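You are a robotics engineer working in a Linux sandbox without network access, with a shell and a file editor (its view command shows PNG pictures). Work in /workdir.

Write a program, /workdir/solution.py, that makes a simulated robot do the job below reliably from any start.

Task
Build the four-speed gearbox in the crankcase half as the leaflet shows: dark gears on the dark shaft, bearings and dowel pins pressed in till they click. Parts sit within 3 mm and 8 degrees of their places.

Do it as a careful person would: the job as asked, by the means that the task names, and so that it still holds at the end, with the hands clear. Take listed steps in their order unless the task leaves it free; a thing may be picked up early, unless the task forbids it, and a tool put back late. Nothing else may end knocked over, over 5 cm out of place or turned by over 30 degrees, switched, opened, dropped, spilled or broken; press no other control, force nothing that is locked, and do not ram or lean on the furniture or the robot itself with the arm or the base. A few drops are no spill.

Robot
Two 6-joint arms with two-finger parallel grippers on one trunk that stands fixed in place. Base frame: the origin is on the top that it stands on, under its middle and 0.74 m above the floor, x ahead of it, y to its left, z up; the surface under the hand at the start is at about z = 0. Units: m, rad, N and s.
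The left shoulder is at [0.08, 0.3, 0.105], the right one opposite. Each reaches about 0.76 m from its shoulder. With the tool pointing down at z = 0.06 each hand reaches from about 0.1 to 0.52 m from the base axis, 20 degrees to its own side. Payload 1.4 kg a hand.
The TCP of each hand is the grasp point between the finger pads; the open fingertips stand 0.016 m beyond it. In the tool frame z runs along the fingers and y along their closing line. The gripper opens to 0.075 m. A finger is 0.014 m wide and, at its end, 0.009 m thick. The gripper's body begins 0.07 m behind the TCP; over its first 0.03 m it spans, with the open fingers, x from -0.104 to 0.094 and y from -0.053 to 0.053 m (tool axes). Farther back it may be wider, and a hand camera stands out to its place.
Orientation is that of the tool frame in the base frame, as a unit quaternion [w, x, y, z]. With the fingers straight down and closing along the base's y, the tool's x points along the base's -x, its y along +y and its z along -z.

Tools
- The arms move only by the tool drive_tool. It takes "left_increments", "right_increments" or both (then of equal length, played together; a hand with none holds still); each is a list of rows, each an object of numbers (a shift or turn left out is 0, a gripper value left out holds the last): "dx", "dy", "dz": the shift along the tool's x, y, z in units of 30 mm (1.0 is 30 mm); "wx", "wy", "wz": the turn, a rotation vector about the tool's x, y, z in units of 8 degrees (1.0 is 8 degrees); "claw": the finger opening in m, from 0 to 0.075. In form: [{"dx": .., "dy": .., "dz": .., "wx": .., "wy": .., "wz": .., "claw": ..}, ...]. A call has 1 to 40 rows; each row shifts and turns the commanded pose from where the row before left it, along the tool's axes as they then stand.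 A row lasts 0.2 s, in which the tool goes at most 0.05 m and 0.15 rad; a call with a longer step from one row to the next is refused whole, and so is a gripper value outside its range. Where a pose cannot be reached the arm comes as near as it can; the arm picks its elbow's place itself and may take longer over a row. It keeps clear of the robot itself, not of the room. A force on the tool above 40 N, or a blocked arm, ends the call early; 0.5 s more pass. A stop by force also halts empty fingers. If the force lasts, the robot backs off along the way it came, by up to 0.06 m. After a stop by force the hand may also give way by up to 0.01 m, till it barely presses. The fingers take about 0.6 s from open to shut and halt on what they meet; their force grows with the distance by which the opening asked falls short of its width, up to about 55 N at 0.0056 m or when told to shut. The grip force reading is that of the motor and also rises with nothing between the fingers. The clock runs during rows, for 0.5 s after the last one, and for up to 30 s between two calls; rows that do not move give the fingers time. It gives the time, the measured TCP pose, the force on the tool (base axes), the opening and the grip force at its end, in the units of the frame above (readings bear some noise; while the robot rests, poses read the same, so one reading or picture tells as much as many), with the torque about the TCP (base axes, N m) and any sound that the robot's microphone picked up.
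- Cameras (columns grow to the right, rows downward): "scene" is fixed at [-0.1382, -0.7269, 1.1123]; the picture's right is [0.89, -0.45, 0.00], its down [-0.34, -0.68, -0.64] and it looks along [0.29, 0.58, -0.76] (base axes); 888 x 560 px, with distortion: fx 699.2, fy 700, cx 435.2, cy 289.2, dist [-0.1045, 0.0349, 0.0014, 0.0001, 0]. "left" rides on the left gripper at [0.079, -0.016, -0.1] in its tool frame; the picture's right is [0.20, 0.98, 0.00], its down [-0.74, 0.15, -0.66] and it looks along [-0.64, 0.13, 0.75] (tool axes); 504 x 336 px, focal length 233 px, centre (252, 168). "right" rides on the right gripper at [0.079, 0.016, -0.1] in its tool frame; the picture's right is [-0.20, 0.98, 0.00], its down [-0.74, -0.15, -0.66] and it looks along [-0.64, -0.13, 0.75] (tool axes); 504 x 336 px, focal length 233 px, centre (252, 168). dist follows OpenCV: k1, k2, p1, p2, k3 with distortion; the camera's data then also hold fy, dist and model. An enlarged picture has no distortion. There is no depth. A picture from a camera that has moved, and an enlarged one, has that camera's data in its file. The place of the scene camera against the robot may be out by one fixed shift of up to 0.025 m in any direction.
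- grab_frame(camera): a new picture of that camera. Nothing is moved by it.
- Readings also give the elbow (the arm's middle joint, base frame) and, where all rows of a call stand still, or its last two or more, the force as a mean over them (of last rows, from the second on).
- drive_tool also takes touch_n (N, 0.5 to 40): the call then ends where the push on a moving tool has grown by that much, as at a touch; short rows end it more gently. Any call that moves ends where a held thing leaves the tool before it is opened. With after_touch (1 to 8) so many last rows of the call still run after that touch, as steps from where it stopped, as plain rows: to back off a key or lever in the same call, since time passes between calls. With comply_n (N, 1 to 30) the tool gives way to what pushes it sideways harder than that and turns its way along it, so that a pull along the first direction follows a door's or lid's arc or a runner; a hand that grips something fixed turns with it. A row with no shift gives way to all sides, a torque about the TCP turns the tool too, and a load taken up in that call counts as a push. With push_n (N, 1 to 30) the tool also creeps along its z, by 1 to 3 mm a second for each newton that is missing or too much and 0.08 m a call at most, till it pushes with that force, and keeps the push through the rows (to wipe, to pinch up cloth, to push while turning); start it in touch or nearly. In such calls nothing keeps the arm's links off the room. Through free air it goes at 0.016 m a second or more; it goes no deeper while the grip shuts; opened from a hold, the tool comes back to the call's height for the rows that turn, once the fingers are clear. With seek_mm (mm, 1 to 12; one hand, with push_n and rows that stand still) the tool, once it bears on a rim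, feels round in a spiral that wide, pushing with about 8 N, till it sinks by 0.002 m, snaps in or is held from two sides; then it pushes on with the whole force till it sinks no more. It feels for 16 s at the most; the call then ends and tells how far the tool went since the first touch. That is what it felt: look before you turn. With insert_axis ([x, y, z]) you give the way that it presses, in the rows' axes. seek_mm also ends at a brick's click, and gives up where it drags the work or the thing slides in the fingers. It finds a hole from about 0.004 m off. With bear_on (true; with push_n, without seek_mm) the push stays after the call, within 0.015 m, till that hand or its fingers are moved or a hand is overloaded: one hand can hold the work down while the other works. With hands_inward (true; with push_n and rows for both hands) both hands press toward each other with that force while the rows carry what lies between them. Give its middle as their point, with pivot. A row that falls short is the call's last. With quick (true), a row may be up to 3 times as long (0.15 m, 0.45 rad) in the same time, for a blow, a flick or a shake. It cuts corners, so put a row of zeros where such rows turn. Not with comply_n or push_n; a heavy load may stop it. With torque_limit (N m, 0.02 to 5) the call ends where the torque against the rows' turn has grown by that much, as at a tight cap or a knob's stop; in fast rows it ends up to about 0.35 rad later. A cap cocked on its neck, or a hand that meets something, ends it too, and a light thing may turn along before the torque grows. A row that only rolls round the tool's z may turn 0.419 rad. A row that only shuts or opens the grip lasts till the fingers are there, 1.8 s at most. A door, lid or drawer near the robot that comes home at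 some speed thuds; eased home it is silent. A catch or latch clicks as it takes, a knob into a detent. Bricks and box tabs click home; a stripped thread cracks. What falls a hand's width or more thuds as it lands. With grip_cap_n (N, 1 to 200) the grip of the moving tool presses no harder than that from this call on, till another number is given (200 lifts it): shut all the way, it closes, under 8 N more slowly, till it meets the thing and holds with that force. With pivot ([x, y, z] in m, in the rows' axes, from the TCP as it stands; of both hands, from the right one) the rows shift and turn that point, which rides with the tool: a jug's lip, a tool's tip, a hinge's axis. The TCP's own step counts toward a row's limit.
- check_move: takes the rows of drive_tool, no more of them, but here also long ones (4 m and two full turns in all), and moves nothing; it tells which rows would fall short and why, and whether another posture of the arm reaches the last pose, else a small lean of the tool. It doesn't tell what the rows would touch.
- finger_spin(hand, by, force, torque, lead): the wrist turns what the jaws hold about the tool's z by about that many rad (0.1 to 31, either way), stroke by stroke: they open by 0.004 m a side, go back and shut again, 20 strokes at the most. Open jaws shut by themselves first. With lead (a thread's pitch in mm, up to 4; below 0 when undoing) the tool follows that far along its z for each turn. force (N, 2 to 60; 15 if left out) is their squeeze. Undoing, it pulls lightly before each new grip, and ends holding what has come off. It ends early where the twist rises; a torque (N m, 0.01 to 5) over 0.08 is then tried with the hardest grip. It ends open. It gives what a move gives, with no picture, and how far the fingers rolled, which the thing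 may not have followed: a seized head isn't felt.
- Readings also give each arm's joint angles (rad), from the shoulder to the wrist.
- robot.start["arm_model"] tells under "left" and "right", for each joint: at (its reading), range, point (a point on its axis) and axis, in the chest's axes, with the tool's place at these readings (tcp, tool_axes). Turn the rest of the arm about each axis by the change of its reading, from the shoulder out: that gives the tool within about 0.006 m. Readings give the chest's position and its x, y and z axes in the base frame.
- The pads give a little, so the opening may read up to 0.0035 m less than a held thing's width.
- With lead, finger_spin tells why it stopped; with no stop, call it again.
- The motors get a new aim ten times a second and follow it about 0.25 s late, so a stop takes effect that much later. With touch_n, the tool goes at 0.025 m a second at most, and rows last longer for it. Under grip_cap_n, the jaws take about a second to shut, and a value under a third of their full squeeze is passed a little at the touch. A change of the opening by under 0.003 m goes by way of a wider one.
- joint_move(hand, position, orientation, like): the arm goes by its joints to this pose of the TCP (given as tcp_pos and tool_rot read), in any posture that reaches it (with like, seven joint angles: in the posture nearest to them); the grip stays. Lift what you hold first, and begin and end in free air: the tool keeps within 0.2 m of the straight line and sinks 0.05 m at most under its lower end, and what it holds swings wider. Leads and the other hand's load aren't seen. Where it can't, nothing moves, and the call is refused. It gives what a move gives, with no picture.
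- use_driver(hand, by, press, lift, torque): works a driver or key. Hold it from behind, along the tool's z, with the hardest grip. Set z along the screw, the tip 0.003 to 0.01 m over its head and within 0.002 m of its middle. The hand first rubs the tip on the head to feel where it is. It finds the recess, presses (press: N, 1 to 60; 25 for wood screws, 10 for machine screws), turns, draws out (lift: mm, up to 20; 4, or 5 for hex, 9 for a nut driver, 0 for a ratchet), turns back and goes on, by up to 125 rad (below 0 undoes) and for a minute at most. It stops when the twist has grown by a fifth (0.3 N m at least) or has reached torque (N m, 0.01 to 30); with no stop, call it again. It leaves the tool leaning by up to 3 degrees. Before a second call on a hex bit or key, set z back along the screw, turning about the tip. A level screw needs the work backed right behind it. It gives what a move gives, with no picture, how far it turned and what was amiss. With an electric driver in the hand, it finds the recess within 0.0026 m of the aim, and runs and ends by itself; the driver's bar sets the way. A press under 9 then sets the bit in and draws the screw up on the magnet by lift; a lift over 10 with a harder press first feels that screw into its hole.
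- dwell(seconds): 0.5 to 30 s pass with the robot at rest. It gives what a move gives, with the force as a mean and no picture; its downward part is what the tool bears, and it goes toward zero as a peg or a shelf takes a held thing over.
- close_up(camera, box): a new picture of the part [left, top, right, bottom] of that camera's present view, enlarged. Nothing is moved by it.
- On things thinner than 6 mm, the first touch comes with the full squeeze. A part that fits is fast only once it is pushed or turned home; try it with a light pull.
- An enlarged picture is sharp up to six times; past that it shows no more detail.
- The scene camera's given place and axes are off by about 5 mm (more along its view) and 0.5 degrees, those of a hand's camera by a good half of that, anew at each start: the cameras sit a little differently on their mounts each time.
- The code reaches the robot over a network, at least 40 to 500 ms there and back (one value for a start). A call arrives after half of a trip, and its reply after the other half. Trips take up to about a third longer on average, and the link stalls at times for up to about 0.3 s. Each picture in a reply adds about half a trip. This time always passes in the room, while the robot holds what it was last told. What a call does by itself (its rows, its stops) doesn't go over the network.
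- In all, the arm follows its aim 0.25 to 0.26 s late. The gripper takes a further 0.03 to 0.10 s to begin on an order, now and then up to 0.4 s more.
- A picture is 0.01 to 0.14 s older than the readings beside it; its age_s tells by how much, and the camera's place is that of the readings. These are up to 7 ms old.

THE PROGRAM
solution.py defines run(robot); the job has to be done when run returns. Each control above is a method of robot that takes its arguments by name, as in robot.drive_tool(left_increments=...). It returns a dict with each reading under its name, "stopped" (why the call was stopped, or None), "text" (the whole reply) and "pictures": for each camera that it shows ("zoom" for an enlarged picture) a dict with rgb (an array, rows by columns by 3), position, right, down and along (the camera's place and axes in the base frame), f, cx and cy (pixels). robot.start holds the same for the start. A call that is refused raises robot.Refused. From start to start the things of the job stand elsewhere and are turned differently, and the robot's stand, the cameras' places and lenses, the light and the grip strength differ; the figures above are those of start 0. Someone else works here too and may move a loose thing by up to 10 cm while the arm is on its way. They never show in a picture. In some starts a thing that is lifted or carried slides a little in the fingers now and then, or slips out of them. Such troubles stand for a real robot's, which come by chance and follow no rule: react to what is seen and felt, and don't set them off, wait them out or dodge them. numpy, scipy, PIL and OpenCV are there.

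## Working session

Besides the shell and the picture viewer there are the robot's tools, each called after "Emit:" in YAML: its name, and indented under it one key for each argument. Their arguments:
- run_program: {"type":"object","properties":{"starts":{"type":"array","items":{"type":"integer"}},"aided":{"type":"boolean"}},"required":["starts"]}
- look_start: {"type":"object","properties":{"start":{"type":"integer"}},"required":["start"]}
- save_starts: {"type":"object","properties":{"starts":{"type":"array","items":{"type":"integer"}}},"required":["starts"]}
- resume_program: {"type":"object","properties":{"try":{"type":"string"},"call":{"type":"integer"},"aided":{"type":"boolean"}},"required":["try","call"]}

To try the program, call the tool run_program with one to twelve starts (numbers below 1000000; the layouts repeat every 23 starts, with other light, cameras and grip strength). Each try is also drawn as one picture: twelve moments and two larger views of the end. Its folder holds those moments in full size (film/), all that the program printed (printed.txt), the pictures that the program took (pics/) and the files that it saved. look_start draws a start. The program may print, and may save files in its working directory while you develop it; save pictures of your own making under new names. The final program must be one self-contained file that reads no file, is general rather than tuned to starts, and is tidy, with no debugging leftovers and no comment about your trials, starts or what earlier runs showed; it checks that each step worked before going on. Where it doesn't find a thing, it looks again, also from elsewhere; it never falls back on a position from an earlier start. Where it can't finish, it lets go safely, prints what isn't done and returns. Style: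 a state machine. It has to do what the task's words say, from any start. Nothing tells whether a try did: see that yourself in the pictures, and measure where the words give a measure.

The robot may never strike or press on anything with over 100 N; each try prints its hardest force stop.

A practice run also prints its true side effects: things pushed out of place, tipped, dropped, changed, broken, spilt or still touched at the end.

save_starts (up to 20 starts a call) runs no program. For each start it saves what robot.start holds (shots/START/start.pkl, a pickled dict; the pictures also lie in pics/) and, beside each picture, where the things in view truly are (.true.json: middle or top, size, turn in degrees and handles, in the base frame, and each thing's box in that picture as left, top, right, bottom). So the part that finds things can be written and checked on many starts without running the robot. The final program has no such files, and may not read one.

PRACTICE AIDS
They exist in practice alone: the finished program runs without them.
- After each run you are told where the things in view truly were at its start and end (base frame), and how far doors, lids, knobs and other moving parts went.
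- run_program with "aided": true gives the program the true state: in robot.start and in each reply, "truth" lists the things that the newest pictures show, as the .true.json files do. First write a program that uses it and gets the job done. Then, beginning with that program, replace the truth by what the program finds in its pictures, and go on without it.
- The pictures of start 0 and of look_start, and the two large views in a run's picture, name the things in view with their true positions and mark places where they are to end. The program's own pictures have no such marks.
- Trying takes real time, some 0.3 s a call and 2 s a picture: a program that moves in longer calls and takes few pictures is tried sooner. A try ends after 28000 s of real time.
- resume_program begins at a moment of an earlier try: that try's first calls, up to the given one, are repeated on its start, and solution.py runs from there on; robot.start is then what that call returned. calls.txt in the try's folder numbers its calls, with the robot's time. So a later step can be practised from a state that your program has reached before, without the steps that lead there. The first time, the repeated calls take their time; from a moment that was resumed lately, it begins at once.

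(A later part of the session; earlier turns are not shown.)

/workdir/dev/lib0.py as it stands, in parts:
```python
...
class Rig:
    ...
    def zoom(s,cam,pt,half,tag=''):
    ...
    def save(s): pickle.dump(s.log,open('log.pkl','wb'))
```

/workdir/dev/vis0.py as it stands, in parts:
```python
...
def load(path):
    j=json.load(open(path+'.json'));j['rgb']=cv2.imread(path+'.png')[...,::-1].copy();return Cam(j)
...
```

Emit:
run_program:
  starts: [116,118,120,122,124,126,128,130,132,134]
  aided: false

```text
start 116: the program ran to its end; ended at 940 s after 684 calls; force stops 0; side effects: none; picture: runs/026_start116/film.png
truly, at the start (base frame, m): dark main shaft middle [0.485, -0.074, 0.054], turned -112.0 degrees; bright counter shaft middle [0.465, -0.126, 0.054], turned -112.0 degrees; shift drum middle [0.226, 0.084, 0.041], turned -86.0 degrees; kick starter shaft middle [0.138, -0.091, 0.055], turned -135.0 degrees; white-ringed bright gear middle [0.395, 0.299, 0.008], turned -147.0 degrees; red-ringed bright gear middle [0.498, 0.478, 0.008], turned 92.0 degrees; red-ringed dark gear middle [0.251, 0.311, 0.008], turned 134.0 degrees; yellow-ringed bright gear middle [0.181, 0.154, 0.008], turned -161.0 degrees; yellow-ringed dark gear middle [0.264, -0.1, 0.008], turned 136.0 degrees; blue-ringed bright gear middle [0.5, 0.199, 0.008], turned 113.0 degrees; blue-ringed dark gear middle [0.3, 0.437, 0.008], turned -5.0 degrees; spacer ring middle [0.327, -0.067, 0.005], turned -90.0 degrees; bronze bush middle [0.224, -0.182, 0.007], turned -63.0 degrees; spacer ring middle [0.298, -0.263, 0.005], turned 143.0 degrees; bronze bush middle [0.152, -0.012, 0.007], turned -109.0 degrees; shaft bearing middle [0.148, -0.187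, 0.005], turned 75.0 degrees
truly, at the end (base frame, m): dark main shaft middle [0.36, 0.142, 0.074], turned -89.0 degrees; bright counter shaft middle [0.36, 0.101, 0.074], turned -64.0 degrees; shift drum middle [0.408, 0.13, 0.067], turned -26.0 degrees; kick starter shaft middle [0.36, 0.055, 0.081], turned -171.0 degrees; white-ringed bright gear middle [0.36, 0.102, 0.043], turned 165.0 degrees; red-ringed bright gear middle [0.36, 0.101, 0.058], turned -5.0 degrees; red-ringed dark gear middle [0.36, 0.142, 0.058], turned 26.0 degrees; yellow-ringed bright gear middle [0.36, 0.101, 0.073], turned -101.0 degrees; yellow-ringed dark gear middle [0.36, 0.142, 0.073], turned 136.0 degrees; blue-ringed bright gear middle [0.36, 0.101, 0.088], turned 41.0 degrees; blue-ringed dark gear middle [0.36, 0.142, 0.088], turned -114.0 degrees; spacer ring middle [0.36, 0.142, 0.1], turned -128.0 degrees; bronze bush middle [0.36, 0.142, 0.112], turned -63.0 degrees; spacer ring middle [0.36, 0.101, 0.1], turned -157.0 degrees; bronze bush middle [0.36, 0.101, 0.112], turned -145.0 degrees; dowel pin middle [0.41, 0.034, 0.052], turned -135.0 degrees

start 118: the program ran to its end; ended at 1142 s after 696 calls; force stops 0; side effects: none; picture: runs/026_start118/film.png
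truly, at the start (base frame, m): dark main shaft middle [0.447, -0.456, 0.054], turned -91.0 degrees; bright counter shaft middle [0.446, -0.511, 0.054], turned -91.0 degrees; shift drum middle [0.532, -0.582, 0.041], turned -163.0 degrees; kick starter shaft middle [0.421, -0.714, 0.055], turned -151.0 degrees; white-ringed bright gear middle [0.34, -0.053, 0.008], turned 3.0 degrees; red-ringed bright gear middle [0.311, 0.073, 0.008], turned 146.0 degrees; red-ringed dark gear middle [0.508, -0.198, 0.008], turned -34.0 degrees; yellow-ringed bright gear middle [0.434, 0.004, 0.008], turned 169.0 degrees; yellow-ringed dark gear middle [0.257, -0.274, 0.008], turned -81.0 degrees; blue-ringed bright gear middle [0.124, -0.103, 0.008], turned 108.0 degrees; blue-ringed dark gear middle [0.482, -0.122, 0.008], turned -46.0 degrees; spacer ring middle [0.165, -0.442, 0.005], turned -140.0 degrees; bronze bush middle [0.212, -0.622, 0.007], turned -41.0 degrees; spacer ring middle [0.225, -0.351, 0.005], turned 143.0 degrees; bronze bush middle [0.304, -0.667, 0.007], turned -136.0 degrees; shaft bearing middle [0.281, -0.143, 0.005], turned -40.0 degrees
truly, at the end (base frame, m): dark main shaft middle [0.36, -0.257, 0.074], turned -91.0 degrees; bright counter shaft middle [0.36, -0.298, 0.074], turned -122.0 degrees; shift drum middle [0.408, -0.27, 0.067], turned -102.0 degrees; kick starter shaft middle [0.36, -0.345, 0.081], turned -77.0 degrees; white-ringed bright gear middle [0.36, -0.299, 0.043], turned -99.0 degrees; red-ringed bright gear middle [0.36, -0.298, 0.058], turned 170.0 degrees; red-ringed dark gear middle [0.36, -0.257, 0.058], turned 26.0 degrees; yellow-ringed bright gear middle [0.36, -0.298, 0.073], turned 50.0 degrees; yellow-ringed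 dark gear middle [0.36, -0.258, 0.073], turned -117.0 degrees; blue-ringed bright gear middle [0.36, -0.298, 0.088], turned 0.0 degrees; blue-ringed dark gear middle [0.36, -0.257, 0.088], turned 26.0 degrees; spacer ring middle [0.36, -0.257, 0.1], turned 18.0 degrees; bronze bush middle [0.36, -0.257, 0.112], turned 79.0 degrees; spacer ring middle [0.36, -0.298, 0.1], turned -73.0 degrees; bronze bush middle [0.36, -0.298, 0.112], turned 8.0 degrees; shaft bearing middle [0.36, -0.258, 0.031], turned 135.0 degrees
CARRY broken off, 0 parts placed: stopped in row 12 (right hand): the held thing left the tool; the commanded pose is now the measured one

start 120: the program ran to its end; ended at 1017 s after 706 calls; force stops 0; side effects: none; picture: runs/026_start120/film.png
truly, at the start (base frame, m): dark main shaft middle [0.462, -0.058, 0.054], turned -90.0 degrees; bright counter shaft middle [0.462, -0.113, 0.054], turned -90.0 degrees; shift drum middle [0.553, -0.156, 0.041], turned -18.0 degrees; kick starter shaft middle [0.253, -0.145, 0.055], turned -15.0 degrees; white-ringed bright gear middle [0.125, 0.083, 0.008], turned 61.0 degrees; red-ringed bright gear middle [0.357, 0.317, 0.008], turned 164.0 degrees; red-ringed dark gear middle [0.425, 0.276, 0.008], turned -65.0 degrees; yellow-ringed bright gear middle [0.464, 0.359, 0.008], turned -138.0 degrees; yellow-ringed dark gear middle [0.286, 0.433, 0.008], turned -50.0 degrees; blue-ringed bright gear middle [0.224, 0.12, 0.008], turned 33.0 degrees; spacer ring middle [0.498, -0.294, 0.005], turned 58.0 degrees; bronze bush middle [0.256, -0.004, 0.007], turned -62.0 degrees; spacer ring middle [0.313, -0.052, 0.005], turned 97.0 degrees; bronze bush middle [0.2, -0.181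, 0.007], turned 77.0 degrees; shaft bearing middle [0.172, -0.254, 0.005], turned -63.0 degrees; dowel pin middle [0.35, -0.177, 0.011], turned 165.0 degrees
truly, at the end (base frame, m): dark main shaft middle [0.36, 0.142, 0.074], turned -78.0 degrees; bright counter shaft middle [0.36, 0.101, 0.074], turned -42.0 degrees; shift drum middle [0.408, 0.13, 0.067], turned 90.0 degrees; kick starter shaft middle [0.36, 0.055, 0.081], turned 21.0 degrees; white-ringed bright gear middle [0.36, 0.102, 0.043], turned 85.0 degrees; red-ringed bright gear middle [0.36, 0.101, 0.058], turned 80.0 degrees; red-ringed dark gear middle [0.36, 0.142, 0.058], turned -149.0 degrees; yellow-ringed bright gear middle [0.36, 0.101, 0.073], turned 113.0 degrees; yellow-ringed dark gear middle [0.36, 0.142, 0.073], turned -170.0 degrees; blue-ringed bright gear middle [0.36, 0.101, 0.088], turned 32.0 degrees; blue-ringed dark gear middle [0.36, 0.142, 0.088], turned -120.0 degrees; spacer ring middle [0.36, 0.101, 0.1], turned -170.0 degrees; bronze bush middle [0.36, 0.142, 0.112], turned -27.0 degrees; spacer ring middle [0.36, 0.142, 0.1], turned 85.0 degrees; bronze bush middle [0.36, 0.101, 0.112], turned 78.0 degrees; dowel pin middle [0.33, 0.192, 0.052], turned -110.0 degrees

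start 122: the program ran to its end; ended at 1054 s after 697 calls; force stops 0; side effects: none; picture: runs/026_start122/film.png
truly, at the start (base frame, m): dark main shaft middle [0.462, -0.458, 0.054], turned -90.0 degrees; bright counter shaft middle [0.462, -0.513, 0.054], turned -90.0 degrees; shift drum middle [0.472, -0.379, 0.041], turned -15.0 degrees; kick starter shaft middle [0.139, -0.613, 0.055], turned -47.0 degrees; white-ringed bright gear middle [0.27, 0.042, 0.008], turned 114.0 degrees; red-ringed bright gear middle [0.206, -0.048, 0.008], turned -9.0 degrees; red-ringed dark gear middle [0.361, 0.006, 0.008], turned 85.0 degrees; yellow-ringed bright gear middle [0.496, -0.188, 0.008], turned 117.0 degrees; yellow-ringed dark gear middle [0.5, -0.301, 0.008], turned 127.0 degrees; blue-ringed bright gear middle [0.573, -0.014, 0.008], turned 35.0 degrees; blue-ringed dark gear middle [0.354, -0.084, 0.008], turned -117.0 degrees; spacer ring middle [0.363, -0.513, 0.005], turned -11.0 degrees; bronze bush middle [0.239, -0.44, 0.007], turned -45.0 degrees; spacer ring middle [0.551, -0.636, 0.005], turned -71.0 degrees; bronze bush middle [0.23, -0.57, 0.007], turned -5.0 degrees; shaft bearing middle [0.228, -0.148, 0.005], turned 15.0 degrees
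truly, at the end (base frame, m): dark main shaft middle [0.36, -0.257, 0.074], turned -90.0 degrees; bright counter shaft middle [0.36, -0.298, 0.074], turned -126.0 degrees; shift drum middle [0.408, -0.27, 0.067], turned 32.0 degrees; kick starter shaft middle [0.36, -0.345, 0.081], turned 52.0 degrees; white-ringed bright gear middle [0.36, -0.298, 0.043], turned 6.0 degrees; red-ringed bright gear middle [0.36, -0.298, 0.058], turned 2.0 degrees; red-ringed dark gear middle [0.36, -0.257, 0.058], turned 96.0 degrees; yellow-ringed bright gear middle [0.36, -0.298, 0.073], turned 45.0 degrees; yellow-ringed dark gear middle [0.36, -0.257, 0.073], turned -161.0 degrees; blue-ringed bright gear middle [0.36, -0.298, 0.088], turned 107.0 degrees; blue-ringed dark gear middle [0.36, -0.257, 0.088], turned -80.0 degrees; spacer ring middle [0.36, -0.257, 0.1], turned 46.0 degrees; bronze bush middle [0.36, -0.298, 0.112], turned 62.0 degrees; spacer ring middle [0.36, -0.298, 0.1], turned -108.0 degrees; bronze bush middle [0.36, -0.257, 0.112], turned 115.0 degrees; shaft bearing middle [0.36, -0.258, 0.031], turned -86.0 degrees
CARRY broken off, 1 parts placed: stopped in row 17 (right hand): the held thing left the tool; the commanded pose is now the measured one
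GRASP broken off, 1 parts placed: the part between the fingers is not seen

start 124: the program ran to its end; ended at 914 s after 428 calls; force stops 0; side effects: none; picture: runs/026_start124/film.png
truly, at the start (base frame, m): dark main shaft middle [0.441, -0.055, 0.054], turned -89.0 degrees; bright counter shaft middle [0.442, -0.11, 0.054], turned -89.0 degrees; shift drum middle [0.186, -0.139, 0.041], turned 171.0 degrees; kick starter shaft middle [0.537, -0.2, 0.055], turned -41.0 degrees; white-ringed bright gear middle [0.306, 0.292, 0.008], turned 63.0 degrees; red-ringed bright gear middle [0.501, 0.145, 0.008], turned 89.0 degrees; red-ringed dark gear middle [0.147, 0.339, 0.008], turned 73.0 degrees; yellow-ringed bright gear middle [0.104, 0.153, 0.008], turned -10.0 degrees; yellow-ringed dark gear middle [0.242, 0.062, 0.008], turned -59.0 degrees; blue-ringed bright gear middle [0.407, 0.431, 0.008], turned 70.0 degrees; blue-ringed dark gear middle [0.274, 0.408, 0.008], turned 112.0 degrees; spacer ring middle [0.476, 0.023, 0.005], turned -74.0 degrees; bronze bush middle [0.237, -0.09, 0.007], turned 84.0 degrees; spacer ring middle [0.345, -0.16, 0.005], turned -64.0 degrees; bronze bush middle [0.224, -0.297, 0.007], turned 84.0 degrees; shaft bearing middle [0.196, 0.243, 0.005], turned 113.0 degrees
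truly, at the end (base frame, m): dark main shaft middle [0.441, -0.055, 0.054], turned -89.0 degrees; bright counter shaft middle [0.442, -0.11, 0.054], turned -89.0 degrees; shift drum middle [0.186, -0.139, 0.041], turned 171.0 degrees; kick starter shaft middle [0.537, -0.2, 0.055], turned -41.0 degrees; white-ringed bright gear middle [0.306, 0.292, 0.008], turned 63.0 degrees; red-ringed bright gear middle [0.501, 0.145, 0.008], turned 89.0 degrees; red-ringed dark gear middle [0.147, 0.339, 0.008], turned 73.0 degrees; yellow-ringed bright gear middle [0.104, 0.153, 0.008], turned -10.0 degrees; yellow-ringed dark gear middle [0.241, 0.062, 0.008], turned -58.0 degrees; blue-ringed bright gear middle [0.407, 0.431, 0.008], turned 70.0 degrees; blue-ringed dark gear middle [0.274, 0.408, 0.008], turned 112.0 degrees; spacer ring middle [0.476, 0.023, 0.005], turned -74.0 degrees; bronze bush middle [0.237, -0.09, 0.007], turned 84.0 degrees; bronze bush middle [0.224, -0.297, 0.007], turned 84.0 degrees; shaft bearing middle [0.36, 0.142, 0.031], turned 29.0 degrees; shaft bearing middle [0.272, 0.063, 0.009], turned -133.0 degrees
GRASP broken off, 1 parts placed: the part between the fingers is not seen
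CARRY broken off, 1 parts placed: stopped in row 13 (left hand): the held thing left the tool; the commanded pose is now the measured one
Not done: bearing (counter) is not in place.
Not done: main shaft (main) is not in place.
Not done: counter shaft (counter) is not in place.
Not done: white bright gear (counter) is not in place.
Not done: kick shaft (kick) is not in place.
Not done: red dark gear (main) is not in place.
Not done: red bright gear (counter) is not in place.
Not done: yellow dark gear (main) is not in place.
Not done: yellow bright gear (counter) is not in place.
Not done: blue dark gear (main) is not in place.
Not done: blue bright gear (counter) is not in place.
Not done: spacer ring (main) is not in place.
Not done: spacer ring (counter) is not in place.
Not done: bronze bush (main) is not in place.
Not done: bronze bush (counter) is not in place.
Not done: shift drum (drum) is not in place.
Not done: dowel pin (near pin) is not in place.
Not done: dowel pin (far pin) is not in place.

start 126: the program ran to its end; ended at 893 s after 644 calls; force stops 0; side effects: none; picture: runs/026_start126/film.png
truly, at the start (base frame, m): dark main shaft middle [0.468, -0.546, 0.054], turned -87.0 degrees; bright counter shaft middle [0.471, -0.601, 0.054], turned -87.0 degrees; shift drum middle [0.446, -0.79, 0.041], turned -90.0 degrees; kick starter shaft middle [0.289, -0.75, 0.055], turned -115.0 degrees; white-ringed bright gear middle [0.361, -0.011, 0.008], turned -104.0 degrees; red-ringed bright gear middle [0.502, -0.333, 0.008], turned 76.0 degrees; red-ringed dark gear middle [0.322, -0.194, 0.008], turned -136.0 degrees; yellow-ringed bright gear middle [0.489, -0.147, 0.008], turned -12.0 degrees; yellow-ringed dark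 gear middle [0.137, -0.177, 0.008], turned -63.0 degrees; blue-ringed bright gear middle [0.279, -0.118, 0.008], turned 69.0 degrees; blue-ringed dark gear middle [0.216, -0.272, 0.008], turned 99.0 degrees; spacer ring middle [0.165, -0.646, 0.005], turned 74.0 degrees; bronze bush middle [0.36, -0.645, 0.007], turned -31.0 degrees; spacer ring middle [0.283, -0.821, 0.005], turned -97.0 degrees; bronze bush middle [0.361, -0.57, 0.007], turned -39.0 degrees; shaft bearing middle [0.178, -0.397, 0.005], turned 153.0 degrees
truly, at the end (base frame, m): dark main shaft middle [0.36, -0.358, 0.074], turned -98.0 degrees; bright counter shaft middle [0.36, -0.399, 0.074], turned -111.0 degrees; shift drum middle [0.408, -0.37, 0.067], turned -30.0 degrees; kick starter shaft middle [0.36, -0.445, 0.081], turned -43.0 degrees; white-ringed bright gear middle [0.36, -0.398, 0.043], turned 160.0 degrees; red-ringed bright gear middle [0.36, -0.398, 0.058], turned -7.0 degrees; red-ringed dark gear middle [0.36, -0.358, 0.058], turned -76.0 degrees; yellow-ringed bright gear middle [0.36, -0.399, 0.073], turned -83.0 degrees; yellow-ringed dark gear middle [0.36, -0.358, 0.073], turned -3.0 degrees; blue-ringed bright gear middle [0.359, -0.399, 0.088], turned -51.0 degrees; blue-ringed dark gear middle [0.36, -0.358, 0.088], turned 39.0 degrees; spacer ring middle [0.36, -0.358, 0.1], turned 62.0 degrees; bronze bush middle [0.36, -0.357, 0.112], turned -78.0 degrees; spacer ring middle [0.359, -0.399, 0.1], turned -120.0 degrees; bronze bush middle [0.359, -0.399, 0.112], turned -110.0 degrees; dowel pin middle [0.41, -0.466, 0.052], turned 51.0 degrees

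start 128: the program ran to its end; ended at 1422 s after 799 calls; force stops 0; side effects: none; picture: runs/026_start128/film.png
truly, at the start (base frame, m): dark main shaft middle [0.44, -0.45, 0.054], turned -81.0 degrees; bright counter shaft middle [0.448, -0.504, 0.054], turned -81.0 degrees; shift drum middle [0.249, -0.547, 0.041], turned -168.0 degrees; kick starter shaft middle [0.328, -0.706, 0.055], turned -78.0 degrees; white-ringed bright gear middle [0.157, 0.052, 0.008], turned 64.0 degrees; red-ringed bright gear middle [0.296, -0.133, 0.008], turned -21.0 degrees; red-ringed dark gear middle [0.408, -0.109, 0.008], turned -108.0 degrees; yellow-ringed bright gear middle [0.319, 0.116, 0.008], turned -161.0 degrees; yellow-ringed dark gear middle [0.065, -0.1, 0.008], turned 167.0 degrees; blue-ringed bright gear middle [0.35, -0.023, 0.008], turned -71.0 degrees; blue-ringed dark gear middle [0.211, -0.223, 0.008], turned 77.0 degrees; spacer ring middle [0.525, -0.69, 0.005], turned 20.0 degrees; bronze bush middle [0.182, -0.543, 0.007], turned -169.0 degrees; spacer ring middle [0.339, -0.503, 0.005], turned -21.0 degrees; bronze bush middle [0.138, -0.353, 0.007], turned -108.0 degrees; shaft bearing middle [0.562, -0.487, 0.005], turned -98.0 degrees
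truly, at the end (base frame, m): dark main shaft middle [0.36, -0.258, 0.074], turned -80.0 degrees; bright counter shaft middle [0.36, -0.299, 0.074], turned -104.0 degrees; shift drum middle [0.408, -0.27, 0.067], turned -109.0 degrees; kick starter shaft middle [0.36, -0.345, 0.081], turned 6.0 degrees; white-ringed bright gear middle [0.36, -0.298, 0.043], turned 32.0 degrees; red-ringed bright gear middle [0.36, -0.299, 0.058], turned -9.0 degrees; red-ringed dark gear middle [0.36, -0.258, 0.058], turned -60.0 degrees; yellow-ringed bright gear middle [0.36, -0.299, 0.073], turned 55.0 degrees; yellow-ringed dark gear middle [0.36, -0.258, 0.073], turned -96.0 degrees; blue-ringed bright gear middle [0.36, -0.299, 0.088], turned 157.0 degrees; blue-ringed dark gear middle [0.36, -0.258, 0.088], turned 149.0 degrees; spacer ring middle [0.359, -0.3, 0.1], turned 128.0 degrees; bronze bush middle [0.36, -0.257, 0.112], turned 59.0 degrees; spacer ring middle [0.36, -0.257, 0.1], turned 40.0 degrees; bronze bush middle [0.36, -0.3, 0.112], turned 143.0 degrees; shaft bearing middle [0.36, -0.258, 0.031], turned -126.0 degrees
CARRY broken off, 0 parts placed: stopped in row 16 (right hand): the held thing left the tool; the commanded pose is now the measured one
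CARRY broken off, 0 parts placed: stopped in row 13 (right hand): the held thing left the tool; the commanded pose is now the measured one
GRASP broken off, 1 parts placed: the part between the fingers is not seen
CARRY broken off, 17 parts placed: stopped in row 18 (right hand): the held thing left the tool; the commanded pose is now the measured one

start 130: the program ran to its end; ended at 1238 s after 791 calls; force stops 0; side effects: none; picture: runs/026_start130/film.png
truly, at the start (base frame, m): dark main shaft middle [0.449, -0.455, 0.054], turned -93.0 degrees; bright counter shaft middle [0.447, -0.51, 0.054], turned -93.0 degrees; shift drum middle [0.586, -0.571, 0.041], turned 151.0 degrees; kick starter shaft middle [0.156, -0.44, 0.055], turned -165.0 degrees; white-ringed bright gear middle [0.432, -0.107, 0.008], turned -149.0 degrees; red-ringed bright gear middle [0.185, -0.099, 0.008], turned 172.0 degrees; red-ringed dark gear middle [0.311, -0.003, 0.008], turned 161.0 degrees; yellow-ringed bright gear middle [0.196, -0.225, 0.008], turned 173.0 degrees; yellow-ringed dark gear middle [0.243, 0.031, 0.008], turned 104.0 degrees; blue-ringed bright gear middle [0.476, 0.121, 0.008], turned -173.0 degrees; blue-ringed dark gear middle [0.457, 0.015, 0.008], turned 38.0 degrees; spacer ring middle [0.266, -0.567, 0.005], turned -53.0 degrees; bronze bush middle [0.287, -0.684, 0.007], turned -43.0 degrees; spacer ring middle [0.205, -0.314, 0.005], turned 92.0 degrees; bronze bush middle [0.217, -0.634, 0.007], turned -110.0 degrees; shaft bearing middle [0.344, -0.492, 0.005], turned -167.0 degrees
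truly, at the end (base frame, m): dark main shaft middle [0.36, -0.258, 0.074], turned -82.0 degrees; bright counter shaft middle [0.36, -0.298, 0.074], turned -105.0 degrees; shift drum middle [0.408, -0.27, 0.067], turned -138.0 degrees; kick starter shaft middle [0.36, -0.345, 0.081], turned -81.0 degrees; white-ringed bright gear middle [0.36, -0.298, 0.043], turned 73.0 degrees; red-ringed bright gear middle [0.36, -0.298, 0.058], turned -153.0 degrees; red-ringed dark gear middle [0.36, -0.258, 0.058], turned -164.0 degrees; yellow-ringed bright gear middle [0.36, -0.298, 0.073], turned 101.0 degrees; yellow-ringed dark gear middle [0.36, -0.258, 0.073], turned 133.0 degrees; blue-ringed bright gear middle [0.359, -0.298, 0.088], turned 55.0 degrees; blue-ringed dark gear middle [0.36, -0.258, 0.088], turned 74.0 degrees; spacer ring middle [0.36, -0.257, 0.1], turned 56.0 degrees; bronze bush middle [0.36, -0.257, 0.112], turned 77.0 degrees; spacer ring middle [0.36, -0.298, 0.1], turned -138.0 degrees; bronze bush middle [0.36, -0.298, 0.112], turned -122.0 degrees; shaft bearing middle [0.36, -0.258, 0.031], turned -144.0 degrees
GRASP broken off, 2 parts placed: the part has slipped out
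CARRY broken off, 4 parts placed: stopped in row 11 (right hand): the held thing left the tool; the commanded pose is now the measured one
CARRY broken off, 8 parts placed: stopped in row 11 (right hand): the held thing left the tool; the commanded pose is now the measured one

start 132: the program ran to its end; ended at 1111 s after 713 calls; force stops 0; side effects: none; picture: runs/026_start132/film.png
truly, at the start (base frame, m): dark main shaft middle [0.452, -0.086, 0.054], turned -88.0 degrees; bright counter shaft middle [0.454, -0.141, 0.054], turned -88.0 degrees; shift drum middle [0.555, -0.244, 0.041], turned -55.0 degrees; kick starter shaft middle [0.261, -0.171, 0.055], turned -154.0 degrees; white-ringed bright gear middle [0.223, 0.032, 0.008], turned 132.0 degrees; red-ringed bright gear middle [0.437, 0.449, 0.008], turned 161.0 degrees; red-ringed dark gear middle [0.501, 0.267, 0.008], turned -68.0 degrees; yellow-ringed bright gear middle [0.237, 0.213, 0.008], turned -28.0 degrees; yellow-ringed dark gear middle [0.189, 0.115, 0.008], turned -43.0 degrees; blue-ringed bright gear middle [0.5, 0.041, 0.008], turned 110.0 degrees; spacer ring middle [0.244, -0.091, 0.005], turned -37.0 degrees; bronze bush middle [0.363, -0.301, 0.007], turned 110.0 degrees; spacer ring middle [0.181, -0.211, 0.005], turned -91.0 degrees; bronze bush middle [0.544, -0.134, 0.007], turned -140.0 degrees; shaft bearing middle [0.278, -0.306, 0.005], turned 176.0 degrees; dowel pin middle [0.349, -0.25, 0.011], turned -82.0 degrees
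truly, at the end (base frame, m): dark main shaft middle [0.36, 0.142, 0.074], turned -87.0 degrees; bright counter shaft middle [0.36, 0.102, 0.074], turned -40.0 degrees; shift drum middle [0.408, 0.13, 0.067], turned 65.0 degrees; kick starter shaft middle [0.36, 0.055, 0.081], turned -118.0 degrees; white-ringed bright gear middle [0.36, 0.102, 0.043], turned 156.0 degrees; red-ringed bright gear middle [0.36, 0.101, 0.058], turned 53.0 degrees; yellow-ringed bright gear middle [0.36, 0.101, 0.073], turned -112.0 degrees; yellow-ringed dark gear middle [0.36, 0.142, 0.073], turned -79.0 degrees; blue-ringed bright gear middle [0.36, 0.101, 0.088], turned 13.0 degrees; blue-ringed dark gear middle [0.36, 0.142, 0.088], turned -171.0 degrees; spacer ring middle [0.36, 0.142, 0.1], turned -61.0 degrees; bronze bush middle [0.36, 0.142, 0.112], turned 146.0 degrees; spacer ring middle [0.36, 0.101, 0.1], turned -79.0 degrees; bronze bush middle [0.36, 0.102, 0.112], turned -92.0 degrees; dowel pin middle [0.41, 0.034, 0.052], turned -25.0 degrees; shaft bearing middle [0.36, 0.142, 0.031], turned 1.0 degrees

start 134: the program ran to its end; ended at 1131 s after 742 calls; force stops 0; side effects: none; picture: runs/026_start134/film.png
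truly, at the start (base frame, m): dark main shaft middle [0.462, -0.054, 0.054], turned -83.0 degrees; bright counter shaft middle [0.469, -0.108, 0.054], turned -83.0 degrees; shift drum middle [0.495, 0.072, 0.041], turned 122.0 degrees; kick starter shaft middle [0.213, -0.224, 0.055], turned 121.0 degrees; white-ringed bright gear middle [0.134, 0.079, 0.008], turned -30.0 degrees; red-ringed bright gear middle [0.564, 0.484, 0.008], turned -22.0 degrees; red-ringed dark gear middle [0.532, 0.36, 0.008], turned -14.0 degrees; yellow-ringed bright gear middle [0.358, 0.307, 0.008], turned -156.0 degrees; yellow-ringed dark gear middle [0.449, 0.288, 0.008], turned 129.0 degrees; blue-ringed bright gear middle [0.427, 0.372, 0.008], turned 72.0 degrees; blue-ringed dark gear middle [0.216, 0.357, 0.008], turned -10.0 degrees; spacer ring middle [0.254, 0.075, 0.005], turned -144.0 degrees; bronze bush middle [0.327, -0.053, 0.007], turned 171.0 degrees; spacer ring middle [0.124, -0.168, 0.005], turned -125.0 degrees; bronze bush middle [0.218, -0.019, 0.007], turned -136.0 degrees; dowel pin middle [0.408, -0.288, 0.011], turned -174.0 degrees
truly, at the end (base frame, m): dark main shaft middle [0.36, 0.142, 0.074], turned -82.0 degrees; bright counter shaft middle [0.36, 0.102, 0.074], turned -80.0 degrees; shift drum middle [0.408, 0.13, 0.067], turned 158.0 degrees; kick starter shaft middle [0.36, 0.055, 0.081], turned 169.0 degrees; white-ringed bright gear middle [0.36, 0.102, 0.043], turned -41.0 degrees; red-ringed bright gear middle [0.36, 0.102, 0.058], turned -117.0 degrees; red-ringed dark gear middle [0.36, 0.142, 0.058], turned -15.0 degrees; yellow-ringed bright gear middle [0.36, 0.102, 0.073], turned 108.0 degrees; yellow-ringed dark gear middle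 [0.36, 0.142, 0.073], turned -70.0 degrees; blue-ringed bright gear middle [0.36, 0.102, 0.088], turned -36.0 degrees; blue-ringed dark gear middle [0.36, 0.142, 0.088], turned -157.0 degrees; spacer ring middle [0.36, 0.142, 0.1], turned 133.0 degrees; bronze bush middle [0.36, 0.142, 0.112], turned 147.0 degrees; spacer ring middle [0.36, 0.102, 0.1], turned -89.0 degrees; bronze bush middle [0.36, 0.102, 0.112], turned -171.0 degrees; dowel pin middle [0.33, 0.192, 0.052], turned -20.0 degrees
GRASP broken off, 2 parts placed: the part has slipped out
CARRY broken off, 8 parts placed: stopped in row 11 (left hand): the held thing left the tool; the commanded pose is now the measured one
```

```bash
cd /workdir/runs; ls 026_start116 026_start116/film; python3 -c "
from PIL import Image
print(Image.open('026_start116/film.png').size)
import glob
for f in sorted(glob.glob('026_start116/film/*')): 
    if f.endswith('png') or f.endswith('jpg'): print(f,Image.open(f).size)
"; ls 026_start116/pics | tail -8; ls 026_start124/pics | wc -l
```

```text
026_start116:
calls.txt
film
film.png
pics
printed.txt
solution.py

026_start116/film:
00_0s.png
01_23s.png
02_68s.png
03_115s.png
04_165s.png
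05_230s.png
06_286s.png
07_406s.png
08_561s.png
09_696s.png
10_823s.png
11_940s.png
(1280, 1000)
026_start116/film/00_0s.png (640, 400)
026_start116/film/01_23s.png (640, 400)
026_start116/film/02_68s.png (640, 400)
026_start116/film/03_115s.png (640, 400)
026_start116/film/04_165s.png (640, 400)
026_start116/film/05_230s.png (640, 400)
026_start116/film/06_286s.png (640, 400)
026_start116/film/07_406s.png (640, 400)
026_start116/film/08_561s.png (640, 400)
026_start116/film/09_696s.png (640, 400)
026_start116/film/10_823s.png (640, 400)
026_start116/film/11_940s.png (640, 400)
733_zoom.json
733_zoom.png
734_zoom.json
734_zoom.png
735_zoom.json
735_zoom.png
736_zoom.json
736_zoom.png
484
```

View /workdir/runs/026_start124/film.png

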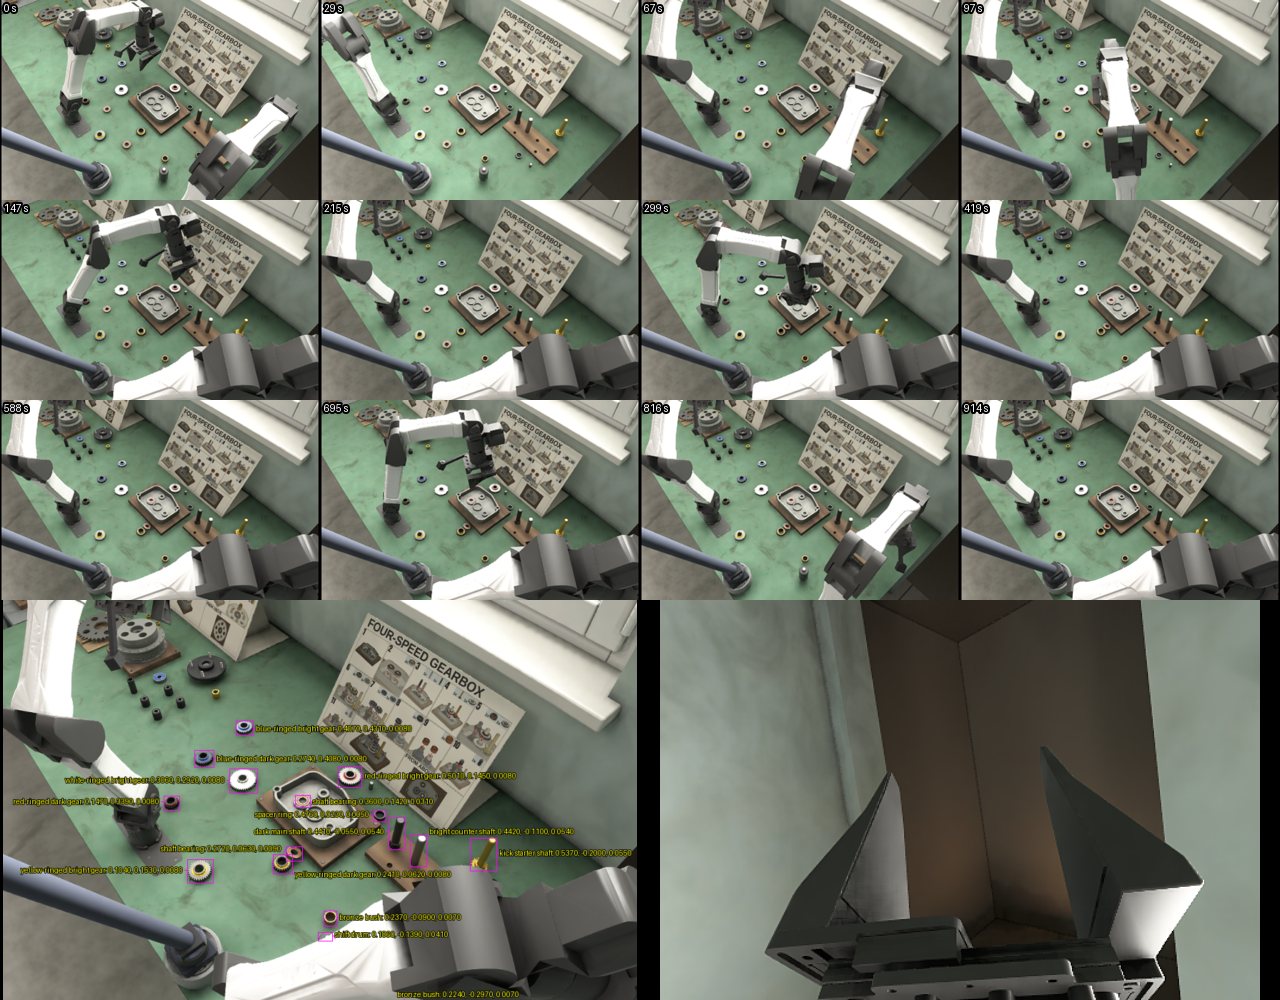

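```bash
cd /workdir/runs; python3 - <<'EOF'
from PIL import Image, ImageDraw
import glob,json,numpy as np
S=[116,118,120,122,126,128,130,132,134]
out=Image.new('RGB',(1500,1260))
for k,s in enumerate(S):
    im=Image.open(sorted(glob.glob(f'026_start{s}/film/*.png'))[-1])
    out.paste(im.resize((500,312)),(k%3*500,k//3*420))
    ImageDraw.Draw(out).text((k%3*500+4,k//3*420+320),str(s),fill='yellow')
out.save('/tmp/ends_026.png')
for s in S:
    calls=[l.split() for l in open(f'026_start{s}/calls.txt') if l.strip()]
    print(s,[c[-1][:5] for c in calls[-16:]], sorted(glob.glob(f'026_start{s}/pics/*.png'),key=lambda f:int(f.split('/')[-1].split('_')[0]))[-1])
EOF
```

```text
116 ['drive', 'drive', 'drive', 'drive', 'drive', 'drive', 'close', 'close', 'drive', 'drive', 'close', 'close', 'close', 'close', 'close', 'drive'] 026_start116/pics/736_zoom.png
118 ['drive', 'close', 'drive', 'drive', 'drive', 'drive', 'drive', 'close', 'close', 'drive', 'close', 'close', 'close', 'close', 'close', 'drive'] 026_start118/pics/750_zoom.png
120 ['drive', 'drive', 'drive', 'drive', 'drive', 'drive', 'close', 'close', 'drive', 'drive', 'close', 'close', 'close', 'close', 'close', 'drive'] 026_start120/pics/758_zoom.png
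122 ['close', 'drive', 'drive', 'drive', 'drive', 'drive', 'drive', 'close', 'close', 'drive', 'close', 'close', 'close', 'close', 'close', 'drive'] 026_start122/pics/749_zoom.png
126 ['close', 'drive', 'drive', 'drive', 'drive', 'drive', 'drive', 'close', 'close', 'drive', 'close', 'close', 'close', 'close', 'close', 'drive'] 026_start126/pics/696_zoom.png
128 ['close', 'drive', 'drive', 'drive', 'close', 'drive', 'drive', 'drive', 'drive', 'drive', 'close', 'close', 'close', 'close', 'close', 'drive'] 026_start128/pics/856_zoom.png
130 ['drive', 'drive', 'drive', 'drive', 'drive', 'drive', 'close', 'close', 'drive', 'drive', 'close', 'close', 'close', 'close', 'close', 'drive'] 026_start130/pics/849_zoom.png
132 ['drive', 'drive', 'drive', 'drive', 'drive', 'drive', 'close', 'close', 'drive', 'drive', 'close', 'close', 'close', 'close', 'close', 'drive'] 026_start132/pics/769_zoom.png
134 ['drive', 'drive', 'drive', 'drive', 'drive', 'drive', 'close', 'close', 'drive', 'drive', 'close', 'close', 'close', 'close', 'close', 'drive'] 026_start134/pics/797_zoom.png
```

View /tmp/ends_026.png

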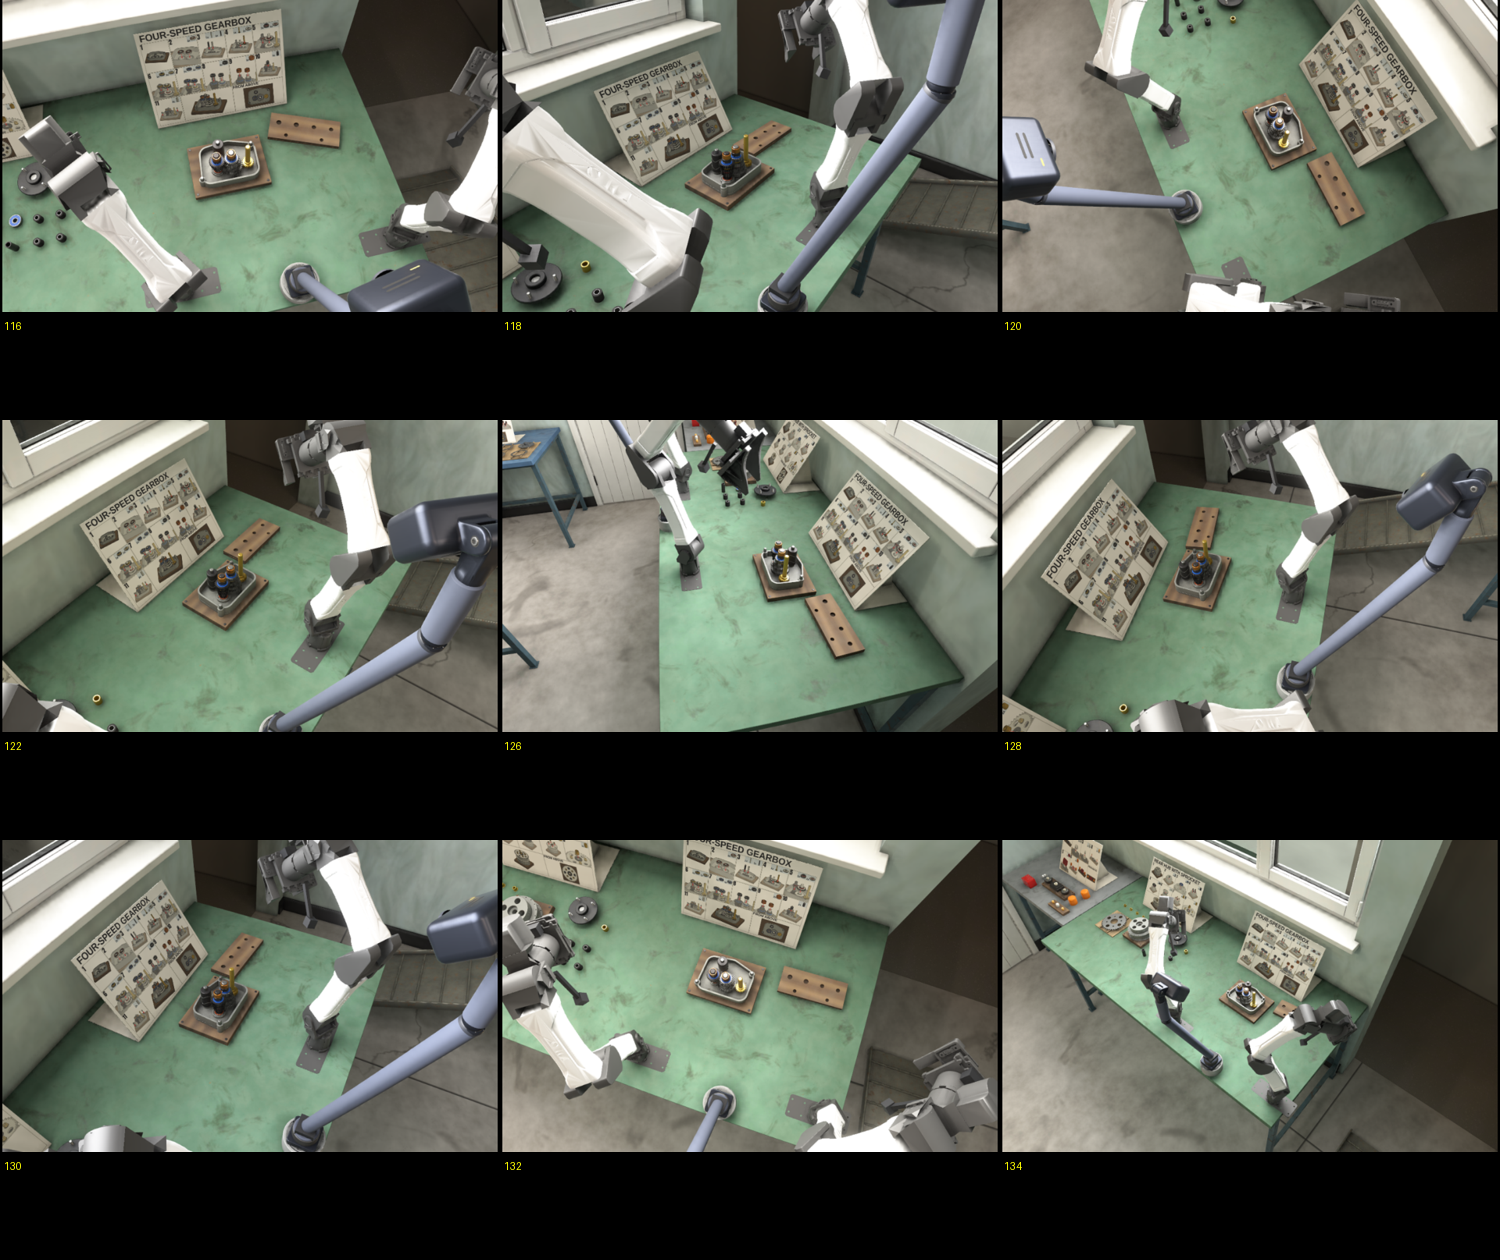

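```bash
cd /workdir/runs; cat 026_start116/pics/736_zoom.json | head -c 700; echo; python3 - <<'EOF'
from PIL import Image, ImageDraw
import glob,json,numpy as np
S={116:0,118:-.4,120:0,122:-.4,126:-.5,128:-.4,130:-.4,132:0,134:0}
for name,group in (('a',list(S)[:5]),('b',list(S)[5:])):
  out=Image.new('RGB',(1512,336*len(group)))
  for k,s in enumerate(group):
    F=sorted(glob.glob(f'026_start{s}/pics/*zoom.png'),key=lambda f:int(f.split('/')[-1].split('_')[0]))
    def miss(f,p):
        d=json.load(open(f[:-4]+'.json'));w,h=Image.open(f).size
        ray=np.array(d['along'])+np.array(d['right'])*(w/2-d['cx'])/d['f']+np.array(d['down'])*(h/2-d['cy'])/d['f'];ray/=np.linalg.norm(ray)
        v=np.array(p)-d['position'];return np.linalg.norm(v-ray*(v@ray)),d['f']
    near=[f for f in F[:-6] if miss(f,[.33,.192+S[s],.055])[0]<.03 and miss(f,[.33,.192+S[s],.055])[1]>450]
    for j,f in enumerate([near[-1],F[-6],F[-5]]):
        out.paste(Image.open(f).resize((504,336)),(j*504,k*336));ImageDraw.Draw(out).text((j*504+4,k*336+20),f"{s} {f.split('/')[-1]} {['near pin','far pin','inspection'][j]}",fill='yellow')
  out.save(f'/tmp/pins_026{name}.png')
EOF
```

```text
{"position": [0.3154, -0.1031, 0.2627], "right": [-0.9547, 0.2788, -0.1039], "down": [0.0855, 0.5915, 0.8017], "along": [0.285, 0.7565, -0.5885], "f": 1047.2, "cx": 216.0, "cy": 154.5, "age_s": 0.049}
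```

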